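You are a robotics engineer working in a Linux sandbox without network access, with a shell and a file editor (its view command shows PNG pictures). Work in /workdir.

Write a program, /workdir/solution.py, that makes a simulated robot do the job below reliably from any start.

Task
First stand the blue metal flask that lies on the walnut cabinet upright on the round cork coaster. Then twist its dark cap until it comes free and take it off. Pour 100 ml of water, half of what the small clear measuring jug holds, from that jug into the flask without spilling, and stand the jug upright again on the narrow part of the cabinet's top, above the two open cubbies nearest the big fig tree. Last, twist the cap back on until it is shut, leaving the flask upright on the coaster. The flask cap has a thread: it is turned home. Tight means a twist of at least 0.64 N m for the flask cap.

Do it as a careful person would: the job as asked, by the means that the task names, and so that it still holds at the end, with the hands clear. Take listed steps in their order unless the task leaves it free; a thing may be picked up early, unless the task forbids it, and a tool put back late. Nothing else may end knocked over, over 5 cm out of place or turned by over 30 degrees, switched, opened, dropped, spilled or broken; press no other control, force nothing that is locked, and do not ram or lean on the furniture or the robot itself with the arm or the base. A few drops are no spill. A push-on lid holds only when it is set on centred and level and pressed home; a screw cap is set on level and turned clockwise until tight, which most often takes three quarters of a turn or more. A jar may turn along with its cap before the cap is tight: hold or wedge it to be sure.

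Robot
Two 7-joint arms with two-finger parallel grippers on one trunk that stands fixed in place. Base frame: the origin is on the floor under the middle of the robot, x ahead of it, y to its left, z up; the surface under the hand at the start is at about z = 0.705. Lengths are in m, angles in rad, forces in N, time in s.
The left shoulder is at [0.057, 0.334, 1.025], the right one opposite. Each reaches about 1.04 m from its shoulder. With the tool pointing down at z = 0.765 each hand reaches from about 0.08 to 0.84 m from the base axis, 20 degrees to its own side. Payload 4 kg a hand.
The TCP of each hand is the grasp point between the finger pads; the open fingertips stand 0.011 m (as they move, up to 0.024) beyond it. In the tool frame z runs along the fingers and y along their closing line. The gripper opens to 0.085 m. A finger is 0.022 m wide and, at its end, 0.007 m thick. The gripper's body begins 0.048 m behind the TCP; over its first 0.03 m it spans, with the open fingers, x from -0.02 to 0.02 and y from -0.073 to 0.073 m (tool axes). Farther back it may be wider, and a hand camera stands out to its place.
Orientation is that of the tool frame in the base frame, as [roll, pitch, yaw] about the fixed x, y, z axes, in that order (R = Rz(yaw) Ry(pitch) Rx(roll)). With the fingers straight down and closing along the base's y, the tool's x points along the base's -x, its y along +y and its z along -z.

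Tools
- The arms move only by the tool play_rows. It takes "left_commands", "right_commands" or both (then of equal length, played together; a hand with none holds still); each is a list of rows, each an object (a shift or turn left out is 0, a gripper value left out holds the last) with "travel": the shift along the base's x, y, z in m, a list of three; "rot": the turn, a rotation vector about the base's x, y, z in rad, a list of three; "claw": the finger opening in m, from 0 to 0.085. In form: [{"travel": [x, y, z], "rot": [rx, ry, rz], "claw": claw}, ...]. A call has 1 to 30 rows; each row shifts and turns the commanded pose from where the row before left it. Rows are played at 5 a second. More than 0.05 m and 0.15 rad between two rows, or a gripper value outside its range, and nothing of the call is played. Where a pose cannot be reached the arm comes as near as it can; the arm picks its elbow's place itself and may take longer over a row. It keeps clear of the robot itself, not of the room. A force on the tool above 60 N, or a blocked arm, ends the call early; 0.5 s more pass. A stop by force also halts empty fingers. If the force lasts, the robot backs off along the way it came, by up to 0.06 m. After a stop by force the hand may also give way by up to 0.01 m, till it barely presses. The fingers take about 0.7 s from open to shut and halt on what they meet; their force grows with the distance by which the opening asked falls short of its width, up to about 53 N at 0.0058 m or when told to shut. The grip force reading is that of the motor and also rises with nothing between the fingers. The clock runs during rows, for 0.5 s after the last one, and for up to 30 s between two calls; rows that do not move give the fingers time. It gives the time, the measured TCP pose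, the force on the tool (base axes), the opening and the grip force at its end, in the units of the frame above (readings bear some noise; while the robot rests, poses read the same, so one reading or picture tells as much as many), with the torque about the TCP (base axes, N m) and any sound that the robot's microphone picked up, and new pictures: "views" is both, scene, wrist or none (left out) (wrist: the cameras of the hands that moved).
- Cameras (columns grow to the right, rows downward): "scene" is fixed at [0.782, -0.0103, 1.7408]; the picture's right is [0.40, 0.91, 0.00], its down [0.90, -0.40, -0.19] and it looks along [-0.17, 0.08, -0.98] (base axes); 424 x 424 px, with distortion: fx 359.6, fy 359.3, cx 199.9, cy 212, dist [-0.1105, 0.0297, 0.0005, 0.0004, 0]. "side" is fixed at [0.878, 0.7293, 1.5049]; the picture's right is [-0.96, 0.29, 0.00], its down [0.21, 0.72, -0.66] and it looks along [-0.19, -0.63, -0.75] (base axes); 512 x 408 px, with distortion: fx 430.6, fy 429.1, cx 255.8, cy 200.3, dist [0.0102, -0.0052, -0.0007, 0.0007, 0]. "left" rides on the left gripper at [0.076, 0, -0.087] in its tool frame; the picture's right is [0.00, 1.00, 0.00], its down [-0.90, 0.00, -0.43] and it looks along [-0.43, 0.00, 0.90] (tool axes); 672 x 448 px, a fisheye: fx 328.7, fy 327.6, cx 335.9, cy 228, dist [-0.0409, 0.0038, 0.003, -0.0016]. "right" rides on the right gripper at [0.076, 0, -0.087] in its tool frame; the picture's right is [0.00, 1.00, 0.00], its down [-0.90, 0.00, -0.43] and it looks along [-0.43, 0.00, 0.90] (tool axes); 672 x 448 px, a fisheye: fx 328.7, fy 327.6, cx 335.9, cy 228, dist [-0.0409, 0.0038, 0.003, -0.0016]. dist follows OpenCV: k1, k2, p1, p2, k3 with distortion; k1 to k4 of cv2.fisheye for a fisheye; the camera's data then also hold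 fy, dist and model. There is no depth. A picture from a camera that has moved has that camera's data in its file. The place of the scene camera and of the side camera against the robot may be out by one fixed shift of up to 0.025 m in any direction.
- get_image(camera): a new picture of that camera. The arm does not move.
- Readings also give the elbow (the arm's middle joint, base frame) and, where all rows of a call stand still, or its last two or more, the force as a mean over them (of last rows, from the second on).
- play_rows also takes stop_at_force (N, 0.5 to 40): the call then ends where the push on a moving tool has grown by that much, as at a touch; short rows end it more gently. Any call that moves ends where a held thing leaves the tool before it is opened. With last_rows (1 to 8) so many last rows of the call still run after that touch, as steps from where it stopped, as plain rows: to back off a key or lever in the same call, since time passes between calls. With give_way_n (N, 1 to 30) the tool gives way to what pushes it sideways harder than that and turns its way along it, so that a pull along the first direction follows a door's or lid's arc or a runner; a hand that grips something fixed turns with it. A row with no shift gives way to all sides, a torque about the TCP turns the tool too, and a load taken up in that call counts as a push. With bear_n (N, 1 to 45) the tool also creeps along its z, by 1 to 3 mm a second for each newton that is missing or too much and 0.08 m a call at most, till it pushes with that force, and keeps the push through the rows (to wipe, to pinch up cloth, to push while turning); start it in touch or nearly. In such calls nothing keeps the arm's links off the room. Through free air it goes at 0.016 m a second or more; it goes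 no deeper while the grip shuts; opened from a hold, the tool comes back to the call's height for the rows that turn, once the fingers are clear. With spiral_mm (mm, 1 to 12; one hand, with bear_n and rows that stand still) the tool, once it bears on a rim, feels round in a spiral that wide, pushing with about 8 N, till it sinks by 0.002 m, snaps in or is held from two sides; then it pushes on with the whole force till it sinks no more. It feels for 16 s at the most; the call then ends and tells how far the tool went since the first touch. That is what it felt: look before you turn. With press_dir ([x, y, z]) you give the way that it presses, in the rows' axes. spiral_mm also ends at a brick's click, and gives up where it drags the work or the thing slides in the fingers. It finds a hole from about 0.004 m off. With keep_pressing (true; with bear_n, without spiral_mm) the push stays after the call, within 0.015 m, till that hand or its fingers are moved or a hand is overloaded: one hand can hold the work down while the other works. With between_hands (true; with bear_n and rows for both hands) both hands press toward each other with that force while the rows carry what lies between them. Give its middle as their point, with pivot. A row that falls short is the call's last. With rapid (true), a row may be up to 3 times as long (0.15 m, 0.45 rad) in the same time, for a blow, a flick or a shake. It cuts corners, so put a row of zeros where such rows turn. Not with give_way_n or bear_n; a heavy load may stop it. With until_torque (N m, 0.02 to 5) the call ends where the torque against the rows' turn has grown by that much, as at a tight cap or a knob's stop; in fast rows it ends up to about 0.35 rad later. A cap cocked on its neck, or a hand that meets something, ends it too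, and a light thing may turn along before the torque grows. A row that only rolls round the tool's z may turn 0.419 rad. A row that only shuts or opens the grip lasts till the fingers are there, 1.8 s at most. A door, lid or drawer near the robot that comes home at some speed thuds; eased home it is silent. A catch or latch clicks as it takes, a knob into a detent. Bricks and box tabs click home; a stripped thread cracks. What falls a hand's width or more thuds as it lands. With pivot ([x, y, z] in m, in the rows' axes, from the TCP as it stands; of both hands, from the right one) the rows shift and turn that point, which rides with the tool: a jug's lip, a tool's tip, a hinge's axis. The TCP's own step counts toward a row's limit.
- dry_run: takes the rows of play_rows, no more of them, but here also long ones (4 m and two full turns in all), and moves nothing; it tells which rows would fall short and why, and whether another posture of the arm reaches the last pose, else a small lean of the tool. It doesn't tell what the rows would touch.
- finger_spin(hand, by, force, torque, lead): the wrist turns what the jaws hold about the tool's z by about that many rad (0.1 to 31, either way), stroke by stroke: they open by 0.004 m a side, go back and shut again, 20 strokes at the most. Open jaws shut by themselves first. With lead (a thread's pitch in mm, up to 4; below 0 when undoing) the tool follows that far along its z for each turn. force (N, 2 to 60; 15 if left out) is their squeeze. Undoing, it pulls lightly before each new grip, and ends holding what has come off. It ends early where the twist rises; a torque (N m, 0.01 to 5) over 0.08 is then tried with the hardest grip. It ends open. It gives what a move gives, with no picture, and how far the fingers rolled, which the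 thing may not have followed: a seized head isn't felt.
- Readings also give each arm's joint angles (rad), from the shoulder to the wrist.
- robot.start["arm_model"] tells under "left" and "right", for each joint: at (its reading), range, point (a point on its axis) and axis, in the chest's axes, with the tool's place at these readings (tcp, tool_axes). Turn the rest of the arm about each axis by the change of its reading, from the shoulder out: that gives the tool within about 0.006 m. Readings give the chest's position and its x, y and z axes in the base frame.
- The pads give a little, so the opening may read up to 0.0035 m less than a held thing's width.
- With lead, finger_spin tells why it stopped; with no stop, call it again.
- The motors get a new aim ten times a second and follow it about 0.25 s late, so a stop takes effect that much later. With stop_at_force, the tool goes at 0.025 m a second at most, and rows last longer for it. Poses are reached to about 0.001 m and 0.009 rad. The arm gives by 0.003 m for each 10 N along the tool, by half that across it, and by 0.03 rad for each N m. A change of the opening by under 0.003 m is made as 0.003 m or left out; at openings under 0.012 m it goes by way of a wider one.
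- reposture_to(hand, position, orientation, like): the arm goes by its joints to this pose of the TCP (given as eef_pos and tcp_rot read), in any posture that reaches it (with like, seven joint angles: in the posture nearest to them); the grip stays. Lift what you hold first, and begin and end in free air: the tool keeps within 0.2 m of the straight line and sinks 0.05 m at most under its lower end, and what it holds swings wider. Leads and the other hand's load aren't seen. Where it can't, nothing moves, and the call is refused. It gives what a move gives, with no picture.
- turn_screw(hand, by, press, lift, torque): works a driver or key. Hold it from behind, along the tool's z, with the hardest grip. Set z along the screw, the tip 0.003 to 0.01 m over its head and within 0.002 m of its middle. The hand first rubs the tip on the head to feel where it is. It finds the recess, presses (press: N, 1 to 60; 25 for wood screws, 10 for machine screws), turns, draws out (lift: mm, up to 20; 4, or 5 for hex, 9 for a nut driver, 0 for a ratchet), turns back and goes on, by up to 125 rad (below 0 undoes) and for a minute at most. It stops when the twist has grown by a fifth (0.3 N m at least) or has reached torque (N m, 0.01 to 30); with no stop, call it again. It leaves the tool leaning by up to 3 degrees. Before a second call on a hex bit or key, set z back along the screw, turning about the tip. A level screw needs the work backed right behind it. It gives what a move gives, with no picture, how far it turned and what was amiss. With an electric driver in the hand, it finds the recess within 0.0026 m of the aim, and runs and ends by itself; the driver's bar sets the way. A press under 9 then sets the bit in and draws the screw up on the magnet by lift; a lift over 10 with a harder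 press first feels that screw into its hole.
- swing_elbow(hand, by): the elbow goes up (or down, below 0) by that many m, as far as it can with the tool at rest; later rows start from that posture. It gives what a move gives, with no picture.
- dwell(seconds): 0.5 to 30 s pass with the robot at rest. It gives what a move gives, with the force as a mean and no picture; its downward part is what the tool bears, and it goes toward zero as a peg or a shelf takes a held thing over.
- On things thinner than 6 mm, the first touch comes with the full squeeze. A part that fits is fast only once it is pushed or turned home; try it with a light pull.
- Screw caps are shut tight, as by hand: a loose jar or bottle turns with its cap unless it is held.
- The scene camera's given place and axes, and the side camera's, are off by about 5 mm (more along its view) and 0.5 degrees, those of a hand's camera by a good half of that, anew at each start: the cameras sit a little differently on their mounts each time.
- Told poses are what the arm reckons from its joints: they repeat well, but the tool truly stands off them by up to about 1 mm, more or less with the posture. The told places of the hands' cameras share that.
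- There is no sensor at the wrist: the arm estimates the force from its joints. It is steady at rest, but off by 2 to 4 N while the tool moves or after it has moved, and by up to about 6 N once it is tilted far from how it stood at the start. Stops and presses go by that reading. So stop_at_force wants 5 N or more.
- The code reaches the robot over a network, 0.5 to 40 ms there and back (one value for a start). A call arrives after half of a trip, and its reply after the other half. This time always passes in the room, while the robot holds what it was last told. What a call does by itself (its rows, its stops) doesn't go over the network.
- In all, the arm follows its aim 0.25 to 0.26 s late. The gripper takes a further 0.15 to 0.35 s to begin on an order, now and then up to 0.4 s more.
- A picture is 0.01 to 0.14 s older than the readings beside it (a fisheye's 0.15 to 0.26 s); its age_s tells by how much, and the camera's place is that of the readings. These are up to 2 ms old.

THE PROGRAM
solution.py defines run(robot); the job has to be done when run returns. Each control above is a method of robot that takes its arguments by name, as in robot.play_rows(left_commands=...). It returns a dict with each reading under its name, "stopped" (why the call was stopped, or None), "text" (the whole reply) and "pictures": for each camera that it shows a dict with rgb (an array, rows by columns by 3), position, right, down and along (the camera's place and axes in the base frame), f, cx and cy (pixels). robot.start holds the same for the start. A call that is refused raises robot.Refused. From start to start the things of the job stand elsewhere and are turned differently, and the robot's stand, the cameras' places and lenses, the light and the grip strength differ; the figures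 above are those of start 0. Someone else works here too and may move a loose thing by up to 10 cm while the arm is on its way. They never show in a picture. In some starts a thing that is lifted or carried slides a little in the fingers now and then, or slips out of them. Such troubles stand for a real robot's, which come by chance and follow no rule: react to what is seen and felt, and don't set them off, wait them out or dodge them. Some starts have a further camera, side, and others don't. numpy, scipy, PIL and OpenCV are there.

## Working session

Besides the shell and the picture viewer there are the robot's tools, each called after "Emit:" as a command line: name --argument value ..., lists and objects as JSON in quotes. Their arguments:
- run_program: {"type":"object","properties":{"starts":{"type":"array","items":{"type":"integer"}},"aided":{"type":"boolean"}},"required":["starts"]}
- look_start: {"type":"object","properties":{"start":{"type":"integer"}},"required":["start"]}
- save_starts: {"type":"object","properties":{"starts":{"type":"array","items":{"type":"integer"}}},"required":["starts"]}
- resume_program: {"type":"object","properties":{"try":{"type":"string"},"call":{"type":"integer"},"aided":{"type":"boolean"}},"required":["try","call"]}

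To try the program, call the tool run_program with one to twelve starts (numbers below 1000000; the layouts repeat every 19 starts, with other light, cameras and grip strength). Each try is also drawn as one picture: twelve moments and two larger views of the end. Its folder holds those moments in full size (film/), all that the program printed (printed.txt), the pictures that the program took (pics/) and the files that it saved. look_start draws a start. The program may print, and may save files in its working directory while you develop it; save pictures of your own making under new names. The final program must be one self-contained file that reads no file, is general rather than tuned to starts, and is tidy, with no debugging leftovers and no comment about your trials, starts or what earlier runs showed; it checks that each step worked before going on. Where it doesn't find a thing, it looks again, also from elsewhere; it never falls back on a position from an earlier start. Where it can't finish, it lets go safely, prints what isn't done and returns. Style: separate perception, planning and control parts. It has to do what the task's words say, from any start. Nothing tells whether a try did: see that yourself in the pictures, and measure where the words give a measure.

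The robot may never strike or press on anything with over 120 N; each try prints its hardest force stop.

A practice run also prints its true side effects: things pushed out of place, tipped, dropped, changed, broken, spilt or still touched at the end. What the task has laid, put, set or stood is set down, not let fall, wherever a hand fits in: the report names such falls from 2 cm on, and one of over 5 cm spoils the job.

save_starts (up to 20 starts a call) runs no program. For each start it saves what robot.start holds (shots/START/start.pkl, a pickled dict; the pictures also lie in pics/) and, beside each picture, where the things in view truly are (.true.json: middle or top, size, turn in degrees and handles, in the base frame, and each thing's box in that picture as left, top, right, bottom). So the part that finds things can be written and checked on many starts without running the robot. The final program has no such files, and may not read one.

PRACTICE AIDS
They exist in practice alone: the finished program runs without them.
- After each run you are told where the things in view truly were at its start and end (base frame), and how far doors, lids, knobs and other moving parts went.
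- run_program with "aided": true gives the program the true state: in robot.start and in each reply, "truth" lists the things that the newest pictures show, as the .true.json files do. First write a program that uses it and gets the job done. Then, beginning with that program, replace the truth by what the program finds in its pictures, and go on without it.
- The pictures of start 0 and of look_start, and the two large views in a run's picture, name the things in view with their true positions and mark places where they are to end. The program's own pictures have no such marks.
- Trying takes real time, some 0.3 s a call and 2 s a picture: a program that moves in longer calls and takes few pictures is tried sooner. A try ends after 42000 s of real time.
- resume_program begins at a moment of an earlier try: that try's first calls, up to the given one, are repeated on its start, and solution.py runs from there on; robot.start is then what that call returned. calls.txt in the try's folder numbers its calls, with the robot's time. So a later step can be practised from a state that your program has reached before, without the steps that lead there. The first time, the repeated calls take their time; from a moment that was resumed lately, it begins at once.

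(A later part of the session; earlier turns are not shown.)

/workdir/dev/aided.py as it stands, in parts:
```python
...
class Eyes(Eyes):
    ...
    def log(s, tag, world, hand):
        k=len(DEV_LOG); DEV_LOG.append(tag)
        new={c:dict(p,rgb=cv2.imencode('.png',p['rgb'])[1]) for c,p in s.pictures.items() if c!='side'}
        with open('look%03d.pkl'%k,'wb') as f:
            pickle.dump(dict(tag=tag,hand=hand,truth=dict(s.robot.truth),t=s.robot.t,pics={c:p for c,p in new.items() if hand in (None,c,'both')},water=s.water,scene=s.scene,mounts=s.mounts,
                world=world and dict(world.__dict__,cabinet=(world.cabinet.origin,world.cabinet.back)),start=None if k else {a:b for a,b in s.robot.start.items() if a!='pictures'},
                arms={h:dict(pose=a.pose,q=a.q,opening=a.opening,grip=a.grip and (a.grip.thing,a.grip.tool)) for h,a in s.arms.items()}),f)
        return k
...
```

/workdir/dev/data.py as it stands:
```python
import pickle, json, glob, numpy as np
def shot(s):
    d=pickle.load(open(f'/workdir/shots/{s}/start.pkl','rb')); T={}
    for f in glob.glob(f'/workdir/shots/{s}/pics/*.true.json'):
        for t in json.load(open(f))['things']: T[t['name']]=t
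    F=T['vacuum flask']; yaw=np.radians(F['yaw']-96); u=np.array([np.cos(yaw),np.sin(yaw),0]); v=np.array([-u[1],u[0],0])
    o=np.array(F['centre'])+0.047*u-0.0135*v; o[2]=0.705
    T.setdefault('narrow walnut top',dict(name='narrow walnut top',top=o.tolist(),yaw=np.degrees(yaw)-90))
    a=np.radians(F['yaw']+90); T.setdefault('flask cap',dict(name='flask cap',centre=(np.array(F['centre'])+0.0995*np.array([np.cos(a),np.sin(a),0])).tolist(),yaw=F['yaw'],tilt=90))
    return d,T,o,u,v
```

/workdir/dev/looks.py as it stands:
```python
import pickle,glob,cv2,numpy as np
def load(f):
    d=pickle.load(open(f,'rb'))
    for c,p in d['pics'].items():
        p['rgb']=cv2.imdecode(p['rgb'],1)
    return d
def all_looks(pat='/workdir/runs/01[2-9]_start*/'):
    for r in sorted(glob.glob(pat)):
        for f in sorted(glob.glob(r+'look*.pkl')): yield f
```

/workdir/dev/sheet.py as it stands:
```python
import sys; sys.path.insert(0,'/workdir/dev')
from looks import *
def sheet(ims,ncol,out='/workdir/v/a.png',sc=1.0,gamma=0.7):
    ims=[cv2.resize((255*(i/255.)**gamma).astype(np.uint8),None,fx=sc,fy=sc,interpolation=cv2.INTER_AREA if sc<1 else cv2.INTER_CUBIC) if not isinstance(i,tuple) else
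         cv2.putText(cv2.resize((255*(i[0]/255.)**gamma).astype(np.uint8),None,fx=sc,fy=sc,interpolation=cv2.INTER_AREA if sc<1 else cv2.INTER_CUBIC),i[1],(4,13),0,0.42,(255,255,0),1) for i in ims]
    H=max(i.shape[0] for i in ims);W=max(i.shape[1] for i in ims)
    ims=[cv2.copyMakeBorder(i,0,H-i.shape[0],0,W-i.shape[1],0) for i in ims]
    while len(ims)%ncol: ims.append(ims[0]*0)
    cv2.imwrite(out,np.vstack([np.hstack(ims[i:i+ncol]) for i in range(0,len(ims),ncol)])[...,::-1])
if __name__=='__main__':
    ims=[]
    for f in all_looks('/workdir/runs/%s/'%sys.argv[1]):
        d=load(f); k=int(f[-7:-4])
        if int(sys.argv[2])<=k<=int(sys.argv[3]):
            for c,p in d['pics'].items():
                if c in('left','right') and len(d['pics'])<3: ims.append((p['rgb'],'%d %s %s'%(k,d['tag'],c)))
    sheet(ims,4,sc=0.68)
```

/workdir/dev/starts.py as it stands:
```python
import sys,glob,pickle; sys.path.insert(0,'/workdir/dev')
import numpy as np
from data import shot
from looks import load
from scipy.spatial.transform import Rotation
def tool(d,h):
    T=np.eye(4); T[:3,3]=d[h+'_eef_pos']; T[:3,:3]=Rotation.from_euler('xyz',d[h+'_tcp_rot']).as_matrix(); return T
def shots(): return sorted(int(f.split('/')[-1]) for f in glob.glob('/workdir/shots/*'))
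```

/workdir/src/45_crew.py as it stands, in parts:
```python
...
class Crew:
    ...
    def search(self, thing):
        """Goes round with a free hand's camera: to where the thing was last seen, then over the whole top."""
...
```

```bash
cd /workdir && cat dev/pl.py && for d in runs/018_* runs/019_*; do echo "$d: $(grep -E 'VIEW|gauge' $d/log.txt | sed -E 's/ +look[0-9]+ gauge (left|right) / =/; s/([0-9]+)\.[0-9]{4,}/\1/; s/level//; s/ +VIEW/ |/' | tr -d '\n')"; done
```

```text
"""loads the program's parts for offline work"""
import sys,glob,os; sys.path.insert(0,'/workdir/dev')
for f in sorted(glob.glob('/workdir/src/[0-9]*.py')): exec(compile(open(f).read(),f,'exec'))
from starts import tool,shots
from data import shot
from looks import load,all_looks
from sheet import sheet
import time,pickle
np.set_printoptions(precision=4,suppress=True,linewidth=220)
def told(p): return pose(p['position'],Rotation.from_matrix(np.array([p['right'],p['down'],p['along']]).T).as_matrix())
def unproject(v,uv):
    uv=np.asarray(uv,float); xy=(uv-v.centre)/v.focal; rd=np.linalg.norm(xy,axis=-1); th=rd.copy()
    for _ in range(15): th=rd/np.polyval([*v.dist[::-1],1],th**2)
    return np.concatenate([xy*(np.sin(th)/rd)[...,None],np.cos(th)[...,None]],-1)@v.place[:3,:3].T
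def draw(view,shape,T,k=1,box=None,img=None,col=(255,255,0),ticks=False):
    o=Outline(view,shape,T[None]); 
    im=cv2.resize(np.clip(view.rgb,0,255).astype(np.uint8),None,fx=k,fy=k,interpolation=cv2.INTER_CUBIC) if img is None else img
    r=np.tanh(o.responses(np.array([-.5,0,.5]),1.5)[0].max(-1))
    for p,n,s,q in zip(o.pixels[0],o.normals[0],o.shown[0],r):
        if not np.isfinite(p).all(): continue
        c=tuple(int(x) for x in np.rint((p+.5)*k-.5))
        cv2.circle(im,c,0 if k<2 else 1,(col if q>0.5 else (255,0,0)) if s else (0,0,255),-1)
        if ticks: cv2.line(im,c,tuple(int(x) for x in c+n*5),(255,0,255))
    if box:
        P=o.pixels[0]*k; c=(P.min(0)+P.max(0))/2; x0,y0=np.clip(c-np.array(box)/2,0,np.maximum(np.array(im.shape[1::-1])-box,0)).astype(int); im=im[y0:y0+box[1],x0:x0+box[0]]
    return im
MOUNT=pose(CAMERA_AT,np.column_stack([[0,1,0],np.cross(CAMERA_ALONG,[0,1,0]),CAMERA_ALONG]))
import functools
def mount_of(p):
    f=Fit([View(p,MOUNT)],lambda x:(finger_edges,nudged(np.eye(4),x,MOUNT)),[.002,.002,.0035]+[.004]*3)
    return inverse(f.pose)@MOUNT
@functools.cache
def mounts(run):
    d=load(run+'/look000.pkl'); return {h:mount_of(d['pics'][h]) for h in HANDS}
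def hview(f,h,d=None):
    d=d or load(f); return View(d['pics'][h],d['arms'][h]['pose']@mounts(os.path.dirname(f))[h])
_src=open('/workdir/dev/aided.py').read(); exec(_src[_src.index('NAMES='):_src.index('class Spy')]); exec(_src[_src.index('def true_pose'):_src.index('class Eyes')])
def ortho(v,T,ex,ey,o,w,h,res,gain=2.2,step=0.01):
    a=np.arange(w[0],w[1],res); b=np.arange(h[1],h[0],-res)
    P=np.asarray(o,float)+a[None,:,None]*np.asarray(ex)+b[:,None,None]*np.asarray(ey)
    im=np.clip(v.colours(v.project(P@T[:3,:3].T+T[:3,3]))*gain,0,255).astype(np.uint8).copy()
    for x in np.arange(np.ceil(w[0]/step)*step,w[1],step):
        i=int(round((x-w[0])/res))
        if round(x*1000)%20==0: cv2.putText(im,'%d'%round(x*1000),(i-10,im.shape[0]-4),0,0.35,(255,255,0))
        for y in np.arange(np.ceil(h[0]/step)*step,h[1],step):
            j=int(round((h[1]-y)/res)); cv2.circle(im,(i,j),0,(255,255,0),-1)
            if x<w[0]+step: cv2.putText(im,'%d'%round(y*1000),(2,j+3),0,0.35,(255,255,0))
    return im
class Replay:
    """eyes, arms and world as they were at a logged look"""
    def __init__(s,run,k):
        s.d=d=load('%s/look%03d.pkl'%(run,k)); d0=load(run+'/look000.pkl'); s.start=dict(d0['start'],pictures=d0['pics']); s.arms={}
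        s.arms.update({h:Arm(s,h,s.arms) for h in HANDS}); s.eyes=e=Eyes.__new__(Eyes); e.robot,e.arms,e.water,e.scene,e.mounts,e.taken_at=s,s.arms,d['water'],d['scene'],d['mounts'],0
        e.pictures=dict(d['pics']) if k else d0['pics']; s.T=d['truth']; s.cam=d['hand']
        for h,a in s.arms.items():
            x=d['arms'][h]; a.pose,a.q,a.opening=x['pose'],x['q'],x['opening']; a.grip=x['grip'] and Grip(x['grip'][0],x['grip'][1],0.08,0.06)
        if d['world']: s.world=World(Cabinet(standing(d['world']['cabinet'][0],bearing(d['world']['cabinet'][1])))); s.world.__dict__.update({k:v for k,v in d['world'].items() if k!='cabinet'})
runs/018_start57: 
runs/018_start58: 
runs/018_start62: 
runs/018_start64: 
runs/018_start65: 
runs/018_start66: 
runs/018_start67: 
runs/018_start68: 
runs/018_start69: 
runs/018_start70: 
runs/018_start71: 
runs/018_start76: 
runs/019_start57:  =192  29.5 | 0.22 15 0 =80  14.8 | 0.22 28 0 =82  15.0 | 0.22 42 0 =87  15.7 | 0.28 62 0 =95  16.7 | 0.22 22 30 =80  14.8 | 0.22 22 -30 =79  14.7
runs/019_start58:  =198  30.3 | 0.22 15 0 =80  14.8 | 0.22 28 0 =82  15.0 | 0.22 42 0 =81  14.9 | 0.28 62 0 =92  16.4 | 0.22 22 30 =80  14.8 | 0.22 22 -30 =80  14.8
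runs/019_start62:  =216  32.6 | 0.22 15 0 =80  14.7 | 0.22 28 0 =83  15.2 | 0.22 42 0 =85  15.5 | 0.28 62 0 =99  17.3 | 0.22 22 30 =82  15.0 | 0.22 22 -30 =82  15.1
runs/019_start64:  =187  28.8 | 0.22 15 0 =79  14.6 | 0.22 28 0 =79  14.6 | 0.22 42 0 =81  14.9 | 0.28 62 0 =92  16.4 | 0.22 22 30 =80  14.7 | 0.22 22 -30 =80  14.7
runs/019_start65:  =225  33.8 | 0.22 15 0 =78  14.4 | 0.22 28 0 =81  14.8 | 0.22 42 0 =84  15.3 | 0.28 62 0 =87  15.7 | 0.22 22 30 =80  14.7 | 0.22 22 -30 =77  14.4
runs/019_start66:  =201  30.7 | 0.22 15 0 =81  14.9 | 0.22 28 0 =78  14.5 | 0.22 42 0 =83  15.1 | 0.28 62 0 =91  16.2 | 0.22 22 30 =80  14.7 | 0.22 22 -30 =80  14.7
runs/019_start67:  =208  31.7 | 0.22 15 0 =78  14.5 | 0.22 28 0 =77  14.4 | 0.22 42 0 =81  14.8 | 0.28 62 0 =89  16.0 | 0.22 22 30 =78  14.5 | 0.22 22 -30 =78  14.5
runs/019_start68:  =None  30.0 | 0.22 15 0 =79  14.7 | 0.22 28 0 =81  14.9 | 0.22 42 0 =81  14.9 | 0.28 62 0 =None  17.4 | 0.22 22 30 =80  14.8 | 0.22 22 -30 =79  14.6
runs/019_start69:  =183  28.4 | 0.22 15 0 =74  14.0 | 0.22 28 0 =76  14.2 | 0.22 42 0 =77  14.4 | 0.28 62 0 =94  16.6 | 0.22 22 30 =75  14.1 | 0.22 22 -30 =None  17.4
runs/019_start70:  =207  31.4 | 0.22 15 0 =78  14.6 | 0.22 28 0 =82  15.1 | 0.22 42 0 =84  15.3 | 0.28 62 0 =91  16.2 | 0.22 22 30 =80  14.8 | 0.22 22 -30 =81  14.9grep: runs/018_start57/log.txt: No such file or directory
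grep: runs/018_start58/log.txt: No such file or directory
grep: runs/018_start62/log.txt: No such file or directory
grep: runs/018_start64/log.txt: No such file or directory
grep: runs/018_start65/log.txt: No such file or directory
grep: runs/018_start66/log.txt: No such file or directory
grep: runs/018_start67/log.txt: No such file or directory
grep: runs/018_start68/log.txt: No such file or directory
grep: runs/018_start69/log.txt: No such file or directory
grep: runs/018_start70/log.txt: No such file or directory
grep: runs/018_start71/log.txt: No such file or directory
grep: runs/018_start76/log.txt: No such file or directory
```

```bash
cd /workdir && for d in runs/018_*; do echo "$d: $(grep -E 'VIEW|gauge' $d/printed.txt | sed -E 's/ +look[0-9]+ gauge (left|right) / =/; s/([0-9]+)\.[0-9]{4,}/\1/; s/level//; s/ +VIEW/ |/' | tr -d '\n')"; done; ls runs/019_start57 | head -60; cat dev/sheet.py
```

```text
runs/018_start57:  | 0.22 15 0 =203  30.9 | 0.22 28 0 =204  31.0 | 0.22 42 0 =207  31.4 | 0.28 62 0 =223  33.5 | 0.22 22 30 =206  31.4 | 0.22 22 -30 =205  31.2 =196  30.0
runs/018_start58:  | 0.22 15 0 =207  31.5 | 0.22 28 0 =207  31.5 | 0.22 42 0 =205  31.2 | 0.28 62 0 =230  34.4 | 0.22 22 30 =186  28.8 | 0.22 22 -30 =207  31.4 =187  28.8
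runs/018_start62:  | 0.22 15 0 =200  30.5 | 0.22 28 0 =208  31.5 | 0.22 42 0 =210  31.9 | 0.28 62 0 =222  33.4 | 0.22 22 30 =207  31.5 | 0.22 22 -30 =207  31.4 =214  32.3
runs/018_start64:  | 0.22 15 0 =195  30.0 | 0.22 28 0 =207  31.5 | 0.22 42 0 =208  31.7 | 0.28 62 0 =225  33.8 | 0.22 22 30 =210  31.8 | 0.22 22 -30 =207  31.4 =187  28.9
runs/018_start65:  | 0.22 15 0 =200  30.6 | 0.22 28 0 =210  31.8 | 0.22 42 0 =213  32.2 | 0.28 62 0 =226  34.0 | 0.22 22 30 =206  31.4 | 0.22 22 -30 =208  31.6 =222  33.4
runs/018_start66:  | 0.22 15 0 =207  31.5 | 0.22 28 0 =206  31.4 | 0.22 42 0 =203  31.0 | 0.28 62 0 =230  34.4 | 0.22 22 30 =206  31.4 | 0.22 22 -30 =207  31.4 =185  28.6
runs/018_start67:  | 0.22 15 0 =208  31.6 | 0.22 28 0 =206  31.4 | 0.22 42 0 =205  31.2 | 0.28 62 0 =229  34.3 | 0.22 22 30 =207  31.5 | 0.22 22 -30 =206  31.3 =200  30.6
runs/018_start68:  | 0.22 15 0 =208  31.7 | 0.22 28 0 =206  31.4 | 0.22 42 0 =204  31.1 | 0.28 62 0 =232  34.7 | 0.22 22 30 =207  31.4 | 0.22 22 -30 =206  31.3 =182  28.3
runs/018_start69:  | 0.22 15 0 =208  31.6 | 0.22 28 0 =208  31.6 | 0.22 42 0 =209  31.7 | 0.28 62 0 =225  33.7 | 0.22 22 30 =207  31.4 | 0.22 22 -30 =204  31.1 =None  30.0
runs/018_start70:  | 0.22 15 0 =205  31.2 | 0.22 28 0 =207  31.5 | 0.22 42 0 =206  31.3 | 0.28 62 0 =None  30.0 | 0.22 22 30 =204  31.1 | 0.22 22 -30 =206  31.3 =212  32.1
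runs/018_start71:  | 0.22 15 0 =208  31.6 | 0.22 28 0 =207  31.5 | 0.22 42 0 =207  31.4 | 0.28 62 0 =225  33.9 | 0.22 22 30 =207  31.4 | 0.22 22 -30 =207  31.5 =196  30.1
runs/018_start76:  | 0.22 15 0 =203  31.0 | 0.22 28 0 =205  31.2 | 0.22 42 0 =210  31.9 | 0.28 62 0 =221  33.3 | 0.22 22 30 =206  31.4 | 0.22 22 -30 =204  31.1 =185  28.6
calls.txt
film
film.png
log.txt
look000.pkl
look001.pkl
look002.pkl
look003.pkl
look004.pkl
look005.pkl
look006.pkl
look007.pkl
look008.pkl
look009.pkl
look010.pkl
look011.pkl
look012.pkl
look013.pkl
look014.pkl
look015.pkl
look016.pkl
look017.pkl
look018.pkl
look019.pkl
look020.pkl
look021.pkl
look022.pkl
look023.pkl
look024.pkl
look025.pkl
look026.pkl
look027.pkl
look028.pkl
look029.pkl
look030.pkl
look031.pkl
look032.pkl
look033.pkl
pics
printed.txt
solution.py
import sys; sys.path.insert(0,'/workdir/dev')
from looks import *
def sheet(ims,ncol,out='/workdir/v/a.png',sc=1.0,gamma=0.7):
    ims=[cv2.resize((255*(i/255.)**gamma).astype(np.uint8),None,fx=sc,fy=sc,interpolation=cv2.INTER_AREA if sc<1 else cv2.INTER_CUBIC) if not isinstance(i,tuple) else
         cv2.putText(cv2.resize((255*(i[0]/255.)**gamma).astype(np.uint8),None,fx=sc,fy=sc,interpolation=cv2.INTER_AREA if sc<1 else cv2.INTER_CUBIC),i[1],(4,13),0,0.42,(255,255,0),1) for i in ims]
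    H=max(i.shape[0] for i in ims);W=max(i.shape[1] for i in ims)
    ims=[cv2.copyMakeBorder(i,0,H-i.shape[0],0,W-i.shape[1],0) for i in ims]
    while len(ims)%ncol: ims.append(ims[0]*0)
    cv2.imwrite(out,np.vstack([np.hstack(ims[i:i+ncol]) for i in range(0,len(ims),ncol)])[...,::-1])
if __name__=='__main__':
    ims=[]
    for f in all_looks('/workdir/runs/%s/'%sys.argv[1]):
        d=load(f); k=int(f[-7:-4])
        if int(sys.argv[2])<=k<=int(sys.argv[3]):
            for c,p in d['pics'].items():
                if c in('left','right') and len(d['pics'])<3: ims.append((p['rgb'],'%d %s %s'%(k,d['tag'],c)))
    sheet(ims,4,sc=0.68)
```

```bash
cd /workdir && ls runs | tr '\n' ' '; grep -n "track jug" runs/019_start57/log.txt; sed -n '/track jug/,$p' runs/019_start57/log.txt | cut -c1-230 | head -40
```

```text
002_start0 003_start0 004_start0 005_start0 006_start0 007_start0 008_start0 009_start0 010_start0 011_start19 011_start21 011_start24 012_start19 012_start21 012_start24 013_start39 013_start41 013_start42 013_start44 013_start45 013_start47 013_start48 013_start50 013_start51 013_start53 013_start55 013_start56 014_start24 014_start43 014_start56 016_start57 016_start58 016_start59 016_start60 016_start63 016_start66 016_start68 016_start69 018_start57 018_start58 018_start62 018_start64 018_start65 018_start66 018_start67 018_start68 018_start69 018_start70 018_start71 018_start76 019_start57 019_start58 019_start62 019_start64 019_start65 019_start66 019_start67 019_start68 019_start69 019_start70 21:  look10 track jug right ok 0.58 n242 lean 0.2 slide [0, 0, 1] a0.4 ERR [0, 0, 1] dt0.2 dy-0 (6.5s)
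24:  look11 track jug right ok 0.60 n212 lean 0.4 slide [0, 0, -1] a0.4 ERR [-1, 0, 2] dt0.4 dy0 (6.1s)
37:  look15 track jug right ok 0.52 n221 lean 0.4 slide [1, 0, 4] a1.9 ERR [0, -1, 0] dt0.4 dy-0 (5.9s)
40:  look16 track jug right ok 0.45 n282 lean 0.6 slide [-1, -1, 1] a0.7 ERR [0, -1, 2] dt-0.4 dy-0 (6.2s)
42:  look17 track jug right ok 0.57 n183 lean 54.9 slide [0, -1, 1] a1.4 ERR [-1, -2, 2] dt-0.1 dy0 (101.8s)
47:  look18 track jug right ok 0.45 n274 lean 0.6 slide [0, 1, -1] a1.3 ERR [0, -1, 2] dt-0.4 dy-1 (9.5s)
49:  look19 track jug right ok 0.54 n297 lean 1.9 slide [0, 1, -2] a2.3 ERR [-2, -1, -1] dt0.9 dy0 (7.8s)
53:  look20 track jug right ok 0.47 n272 lean 1.2 slide [1, 1, -1] a1.1 ERR [0, 0, -1] dt-0.8 dy0 (12.0s)
  look10 track jug right ok 0.58 n242 lean 0.2 slide [0, 0, 1] a0.4 ERR [0, 0, 1] dt0.2 dy-0 (6.5s)
  #23 t50.1 play r n4 [0.6916, -0.3049, 0.8357] o0.0220 F[0.2, -0.8, -3.1] M[-0.33, 0.15, 0.14] q[-0.89, 1.44, -1.5, 1.6, 1.33, 0.77, 0.18] | lag[0, 0, 0] HELD jug d[1, 0, -2] dt0 dy0 | jug[0.749, -0.243, 0.804] y-133 t0
  #24 t52.8 play r n11 [0.692, -0.3049, 0.8093] o0.0220 F[-0.1, -1.6, -1.0] M[-0.02, 0.24, 0.22] q[-0.89, 1.49, -1.46, 1.61, 1.37, 0.73, 0.18] | lag[0, 0, 1] HELD jug d[1, 0, -2] dt0 dy0 | jug[0.749, -0.243, 0.778] y-133 t0
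  look11 track jug right ok 0.60 n212 lean 0.4 slide [0, 0, -1] a0.4 ERR [-1, 0, 2] dt0.4 dy0 (6.1s)
  #28 t56.6 play r n1 [0.6919, -0.3049, 0.8094] o0.0500 F[0.6, -2.3, 1.3] M[0.17, 0.06, 0.23] q[-0.89, 1.49, -1.46, 1.61, 1.37, 0.73, 0.18] | lag[0, 0, 1] jug[0.749, -0.243, 0.777] y-133 t0
  #29 t59.1 play r n10 [0.6459, -0.3545, 0.8834] o0.0500 F[-0.8, 0.1, 1.7] M[0.02, 0.11, -0.27] q[-1.06, 1.39, -1.59, 1.69, 1.22, 0.85, 0.26] | lag[-1, 0, 1]
  look12 locate jug right ok 0.53 n170 d0.34 at [0.76, -0.233, 0.705] moved [1, 0, 0] a0 ERR [1, 0, 0] a0 (3.1s)
  #32 t67.3 repo r n0 [0.6659, 0.0153, 1.007] o0.0500 F[-0.7, -1.4, 2.9] M[-0.36, 0.31, 0.09] q[-0.35, 0.96, -1.12, 1.86, -0.18, -0.38, 0.37] |
  #33 t72.2 repo r n0 [0.5226, -0.2516, 1.0465] o0.0500 F[0.9, 0.5, 0.1] M[-0.05, 0.42, -0.2] q[0.33, 0.56, -0.7, 2.04, -1.66, -1.63, 0.58] |
  #34 t74.2 play r n7 [0.6212, -0.2345, 0.8265] o0.0500 F[-0.4, 0.0, 0.7] M[-0.1, 0.45, 0.06] q[0.39, 1.13, -0.47, 1.79, -1.35, -1.58, 0.31] | lag[0, 0, 0]
  #35 t75.5 play r n1 [0.6212, -0.2344, 0.8264] o0.0320 F[-0.2, -0.7, -0.1] M[-0.13, 0.35, 0.01] q[0.39, 1.13, -0.47, 1.79, -1.35, -1.58, 0.31] | lag[0, 0, 0]
  look13 locate jug right ok 0.55 n169 d0.29 at [0.76, -0.233, 0.705] moved [0, 0, 0] a1 ERR [1, -1, 0] a1 (2.7s)
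  look14 gauge right 192.35986001696315 level 29.5
  #38 t79.7 play r n12 [0.6888, -0.2978, 0.792] o0.0320 F[-1.6, 0.0, 2.1] M[0.12, 0.57, 0.2] q[0.26, 1.2, -0.38, 1.68, -1.2, -1.45, 0.36] | lag[-1, -1, 0] jug[0.751, -0.244, 0.777] y-132 t0
  #39 t81.0 play r n1 [0.6888, -0.2976, 0.7919] o0.0096 F[-0.7, 0.8, 1.9] M[0.05, 0.56, 0.2] q[0.26, 1.2, -0.38, 1.68, -1.2, -1.45, 0.36] | lag[-1, 0, 0] jug[0.75, -0.245, 0.778] y-132 t0
  #40 t82.6 play r n5 [0.684, -0.2978, 0.8218] o0.0096 F[-0.4, 0.0, -2.4] M[-0.36, 0.78, -0.1] q[0.26, 1.13, -0.39, 1.72, -1.23, -1.44, 0.39] | lag[0, -1, 0] HELD jug d[0, 0, 2] dt0 dy1 | jug[0.745, -0.245, 0.807] y-132 t0
  look15 track jug right ok 0.52 n221 lean 0.4 slide [1, 0, 4] a1.9 ERR [0, -1, 0] dt0.4 dy-0 (5.9s)
  #44 t87.4 play l n6 [0.6368, 0.1061, 1.0222] o0.0852 F[-4.1, 0.9, 3.7] M[0.38, 0.09, 0.62] q[-0.69, 0.88, -1.08, 1.76, -0.81, 0.36, 1.88] | lag[0, 0, 0]
  #45 t92.9 play r n24 [0.7942, -0.2011, 0.9002] o0.0096 F[-0.4, -1.8, -0.5] M[-0.59, 0.31, 0.2] q[-0.41, 1.04, -0.62, 1.73, 0.52, -0.58, 0.23] | lag[-1, 0, 0] HELD jug d[0, 0, 1] dt0 dy0 | jug[0.763, -0.126, 0.885] y-60 t1
  look16 track jug right ok 0.45 n282 lean 0.6 slide [-1, -1, 1] a0.7 ERR [0, -1, 2] dt-0.4 dy-0 (6.2s)
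  #49 t99.9 play r n19 [0.7468, -0.1224, 1.038] o0.0096 F[-0.7, -1.8, -0.5] M[-0.24, 0.47, 0.22] q[0.3, 0.64, -0.05, 1.95, -0.16, -0.83, 1.06] | lag[-1, 0, 0] HELD jug d[0, 1, -2] dt0 dy1 | jug[0.738, -0.088, 0.964] y-59 t55
  look17 track jug right ok 0.57 n183 lean 54.9 slide [0, -1, 1] a1.4 ERR [-1, -2, 2] dt-0.1 dy0 (101.8s)
  #53 t103.8 play r n3 [0.7459, -0.1231, 1.0382] o0.0096 F[-1.1, -1.3, -1.4] M[-0.31, 0.56, 0.06] q[0.32, 0.64, -0.04, 1.96, -0.19, -0.85, 1.07] | lag[-1, 0, -1] HELD jug d[0, 2, -2] dt0 dy0 | jug[0.737, -0.089, 0.964] y-60 t55
  #54 t108.9 play r n23 [0.7235, -0.0818, 1.0825] o0.0096 F[-1.3, 0.5, -0.8] M[-0.1, 0.55, -0.24] q[0.55, 0.61, 0.07, 1.97, -0.39, -0.97, 1.45] | lag[0, 0, -1] HELD jug d[1, 2, -2] dt0 dy-1 | jug[0.73, -0.072, 1.001] y-61 t76
  #55 t111.9 dwel r n0 [0.7235, -0.0819, 1.0826] o0.0096 F[-1.4, 0.5, -0.4] M[-0.11, 0.56, -0.25] q[0.55, 0.61, 0.07, 1.97, -0.39, -0.97, 1.45] | HELD jug d[1, 2, -2] dt0 dy-1 |
  #56 t117.3 play r n24 [0.7934, -0.203, 0.9014] o0.0096 F[-1.6, -1.8, -0.5] M[-0.36, 0.14, 0.17] q[-0.41, 1.02, -0.62, 1.73, 0.49, -0.54, 0.23] | lag[0, 0, 0] HELD jug d[0, 2, -2] dt0 dy0 | jug[0.762, -0.128, 0.886] y-60 t1
  look18 track jug right ok 0.45 n274 lean 0.6 slide [0, 1, -1] a1.3 ERR [0, -1, 2] dt-0.4 dy-1 (9.5s)
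  #60 t125.1 play r n20 [0.6829, -0.294, 0.9013] o0.0100 F[-1.6, 0.7, -2.3] M[-0.05, 0.39, -0.15] q[0.27, 0.96, -0.39, 1.73, -1.35, -1.4, 0.53] | lag[-1, 0, 1] HELD jug d[0, 1, -3] dt0 dy0 | jug[0.745, -0.242, 0.886] y-133 t1
  look19 track jug right ok 0.54 n297 lean 1.9 slide [0, 1, -2] a2.3 ERR [-2, -1, -1] dt0.9 dy0 (7.8s)
  #64 t130.4 play r n9 [0.684, -0.2945, 0.8174] o0.0100 F[-0.4, 0.0, -2.8] M[-0.36, 0.34, 0.14] q[0.32, 1.16, -0.33, 1.68, -1.28, -1.44, 0.37] | lag[-1, 1, -1] HELD jug d[2, 1, 1] dt1 dy0 | jug[0.747, -0.244, 0.803] y-134 t2
  #65 t131.4 play r n2 [0.6861, -0.2957, 0.8181] o0.0100 F[-0.5, 0.6, -1.8] M[-0.28, 0.54, -0.11] q[0.32, 1.16, -0.33, 1.66, -1.3, -1.45, 0.38] | lag[1, 0, 0] HELD jug d[1, 2, 1] dt1 dy0 | jug[0.75, -0.247, 0.803] y-135 t2
  #66 t134.1 play r n11 [0.6862, -0.2955, 0.793] o0.0100 F[-2.2, -1.4, 2.5] M[0.31, 0.37, 0.21] q[0.33, 1.22, -0.32, 1.64, -1.28, -1.44, 0.34] | lag[1, 0, 2] HELD jug d[2, 1, 1] dt1 dy0 | jug[0.75, -0.246, 0.779] y-135 t2
  look20 track jug right ok 0.47 n272 lean 1.2 slide [1, 1, -1] a1.1 ERR [0, 0, -1] dt-0.8 dy0 (12.0s)
  #70 t139.2 play r n1 [0.6859, -0.2953, 0.7922] o0.0316 F[-0.8, 1.2, 0.6] M[0.04, 0.34, -0.12] q[0.32, 1.21, -0.32, 1.64, -1.28, -1.44, 0.34] | lag[1, 0, 1] jug[0.751, -0.246, 0.777] y-137 t0
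  #71 t141.8 play r n10 [0.6198, -0.227, 0.8227] o0.0316 F[-0.2, 0.3, 2.9] M[0.41, 0.43, -0.01] q[0.47, 1.16, -0.4, 1.71, -1.44, -1.58, 0.31] | lag[1, 0, 0]
  look21 locate jug right ok 0.58 n167 d0.29 at [0.762, -0.237, 0.705] moved [1, -2, 0] a4 ERR [0, -1, 0] a2 (4.5s)
  #74 t148.5 play r n24 [0.6307, -0.1533, 0.8205] o0.0316 F[-1.1, -0.8, -0.4] M[0.02, -0.09, 0.06] q[0.22, 1.05, -0.77, 1.73, -1.39, -1.36, -2.43] | lag[0, 1, 1]
  look22 locate jug right ok 0.58 n120 d0.30 at [0.761, -0.236, 0.705] moved [-1, 1, 0] a5 ERR [-1, 0, 0] a3 (2.9s)
  VIEW 0.22 15 0
  look23 gauge right 80.74710764559511 level 14.8
```

```bash
cd /workdir && cat > dev/slides.py <<'E'
import re,glob,sys,os,numpy as np
tot={}
for d in sorted(sum((glob.glob('runs/%s_*'%r) for r in sys.argv[1:]),[])):
    f=d+'/log.txt' if os.path.exists(d+'/log.txt') else d+'/printed.txt'
    prev=None; since=None; out=[]; held=0
    for l in open(f):
        m=re.search(r'#(\d+) t([\d.]+) (\w+) (\w) n(\d+) \[(.*?)\].*HELD (\w+) d\[(.*?)\] dt(-?\d+)( dy(-?\d+))?',l)
        if not m:
            if re.search(r'#\d+ t.* n1 .*o0.0[38]',l): pass
            continue
        t=float(m[2]); v=np.array([*map(float,m[8].split(',')),float(m[9]),float(m[11] or 0)]); key=(m[4],m[7])
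        if prev and prev[0]==key and t-prev[1]<25:
            dv=v-prev[2]; held+=t-prev[1]
            if np.abs(dv[:3]).max()>=5 and np.abs(v[:3]).max()>=5 or (np.abs(dv[3:]).max()>=5 and np.abs(v[3:]).max()>=5): out.append('%s #%s %s n%s t%.0f..%.0f(+%.0f) z%s %s'%(m[7],m[1],m[3],m[5],prev[1],t,t-since,m[6].split(',')[2],v.astype(int).tolist()))
        else: since=t
        prev=(key,t,v)
    print(d,'held %.0f s'%held,*out,sep='\n    ' if out else ' ')
E
python3 dev/slides.py 013 014 016 018 019
```

```text
runs/013_start39
    held 72 s
    flask #11 play n11 t34..37(+3) z 0.9543 [-12, 0, 3, 0, 0]
runs/013_start41 held 0 s
runs/013_start42
    held 194 s
    jug #13 play n6 t33..34(+2) z 0.8206 [-6, 2, 5, 3, 0]
    flask #30 play n12 t72..75(+7) z 0.8591 [-4, 0, 5, 4, 0]
runs/013_start44 held 0 s
runs/013_start45 held 0 s
runs/013_start47 held 38 s
runs/013_start48 held 53 s
runs/013_start50 held 231 s
runs/013_start51
    held 9 s
    flask #11 play n12 t38..41(+3) z 0.9548 [1, -2, 10, 12, 0]
runs/013_start53 held 230 s
runs/013_start55 held 0 s
runs/013_start56
    held 121 s
    jug #109 play n5 t217..221(+27) z 0.8222 [-22, -1, 11, 1, 1]
runs/014_start24 held 48 s
runs/014_start43 held 48 s
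runs/014_start56
    held 51 s
    jug #11 play n19 t22..26(+7) z 0.982 [-9, 2, 4, 2, 1]
    jug #32 play n30 t61..68(+49) z 0.9099 [-18, 2, 6, 4, 3]
runs/016_start57 held 236 s
runs/016_start58 held 282 s
runs/016_start59
    held 274 s
    jug #133 play n23 t275..280(+34) z 1.0805 [-6, 1, 0, 0, -3]
runs/016_start60 held 252 s
runs/016_start63 held 391 s
runs/016_start66
    held 339 s
    jug #170 play n24 t294..304(+11) z 0.9022 [-7, 1, -1, 0, 0]
runs/016_start68 held 0 s
runs/016_start69
    held 347 s
    flask #106 play n21 t252..258(+13) z 0.8196 [24, 1, -6, 0, 0]
runs/018_start57 held 38 s
runs/018_start58 held 36 s
runs/018_start62
    held 38 s
    jug #46 play n15 t80..84(+25) z 1.1089 [-3, 0, 0, 0, 5]
runs/018_start64
    held 67 s
    jug #68 play n15 t131..134(+54) z 1.1077 [0, 0, -4, 0, 11]
runs/018_start65
    held 43 s
    jug #70 play n15 t143..146(+23) z 1.1061 [0, -1, -4, 0, 9]
    jug #75 play n30 t149..158(+35) z 0.9159 [-6, 0, 0, 0, 0]
runs/018_start66
    held 40 s
    jug #69 play n24 t121..132(+11) z 0.8999 [-9, -1, -1, 1, 2]
    jug #71 play n15 t136..140(+18) z 1.1073 [-7, -1, -1, 0, -11]
runs/018_start67 held 39 s
runs/018_start68 held 41 s
runs/018_start69 held 32 s
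runs/018_start70 held 58 s
runs/018_start71 held 59 s
runs/018_start76 held 38 s
runs/019_start57 held 58 s
runs/019_start58 held 57 s
runs/019_start62
    held 60 s
    jug #41 play n24 t80..89(+52) z 0.8984 [-6, 0, 1, 0, 0]
runs/019_start64 held 95 s
runs/019_start65
    held 69 s
    jug #44 play n30 t74..85(+12) z 1.0702 [-6, 0, 4, 1, 0]
runs/019_start66 held 61 s
runs/019_start67 held 84 s
runs/019_start68
    held 52 s
    jug #23 play n16 t38..51(+13) z 0.9027 [-7, 1, 1, 1, 0]
    jug #38 play n16 t75..82(+44) z 0.9079 [-5, -1, 4, 1, -1]
runs/019_start69 held 49 s
runs/019_start70 held 79 s
```

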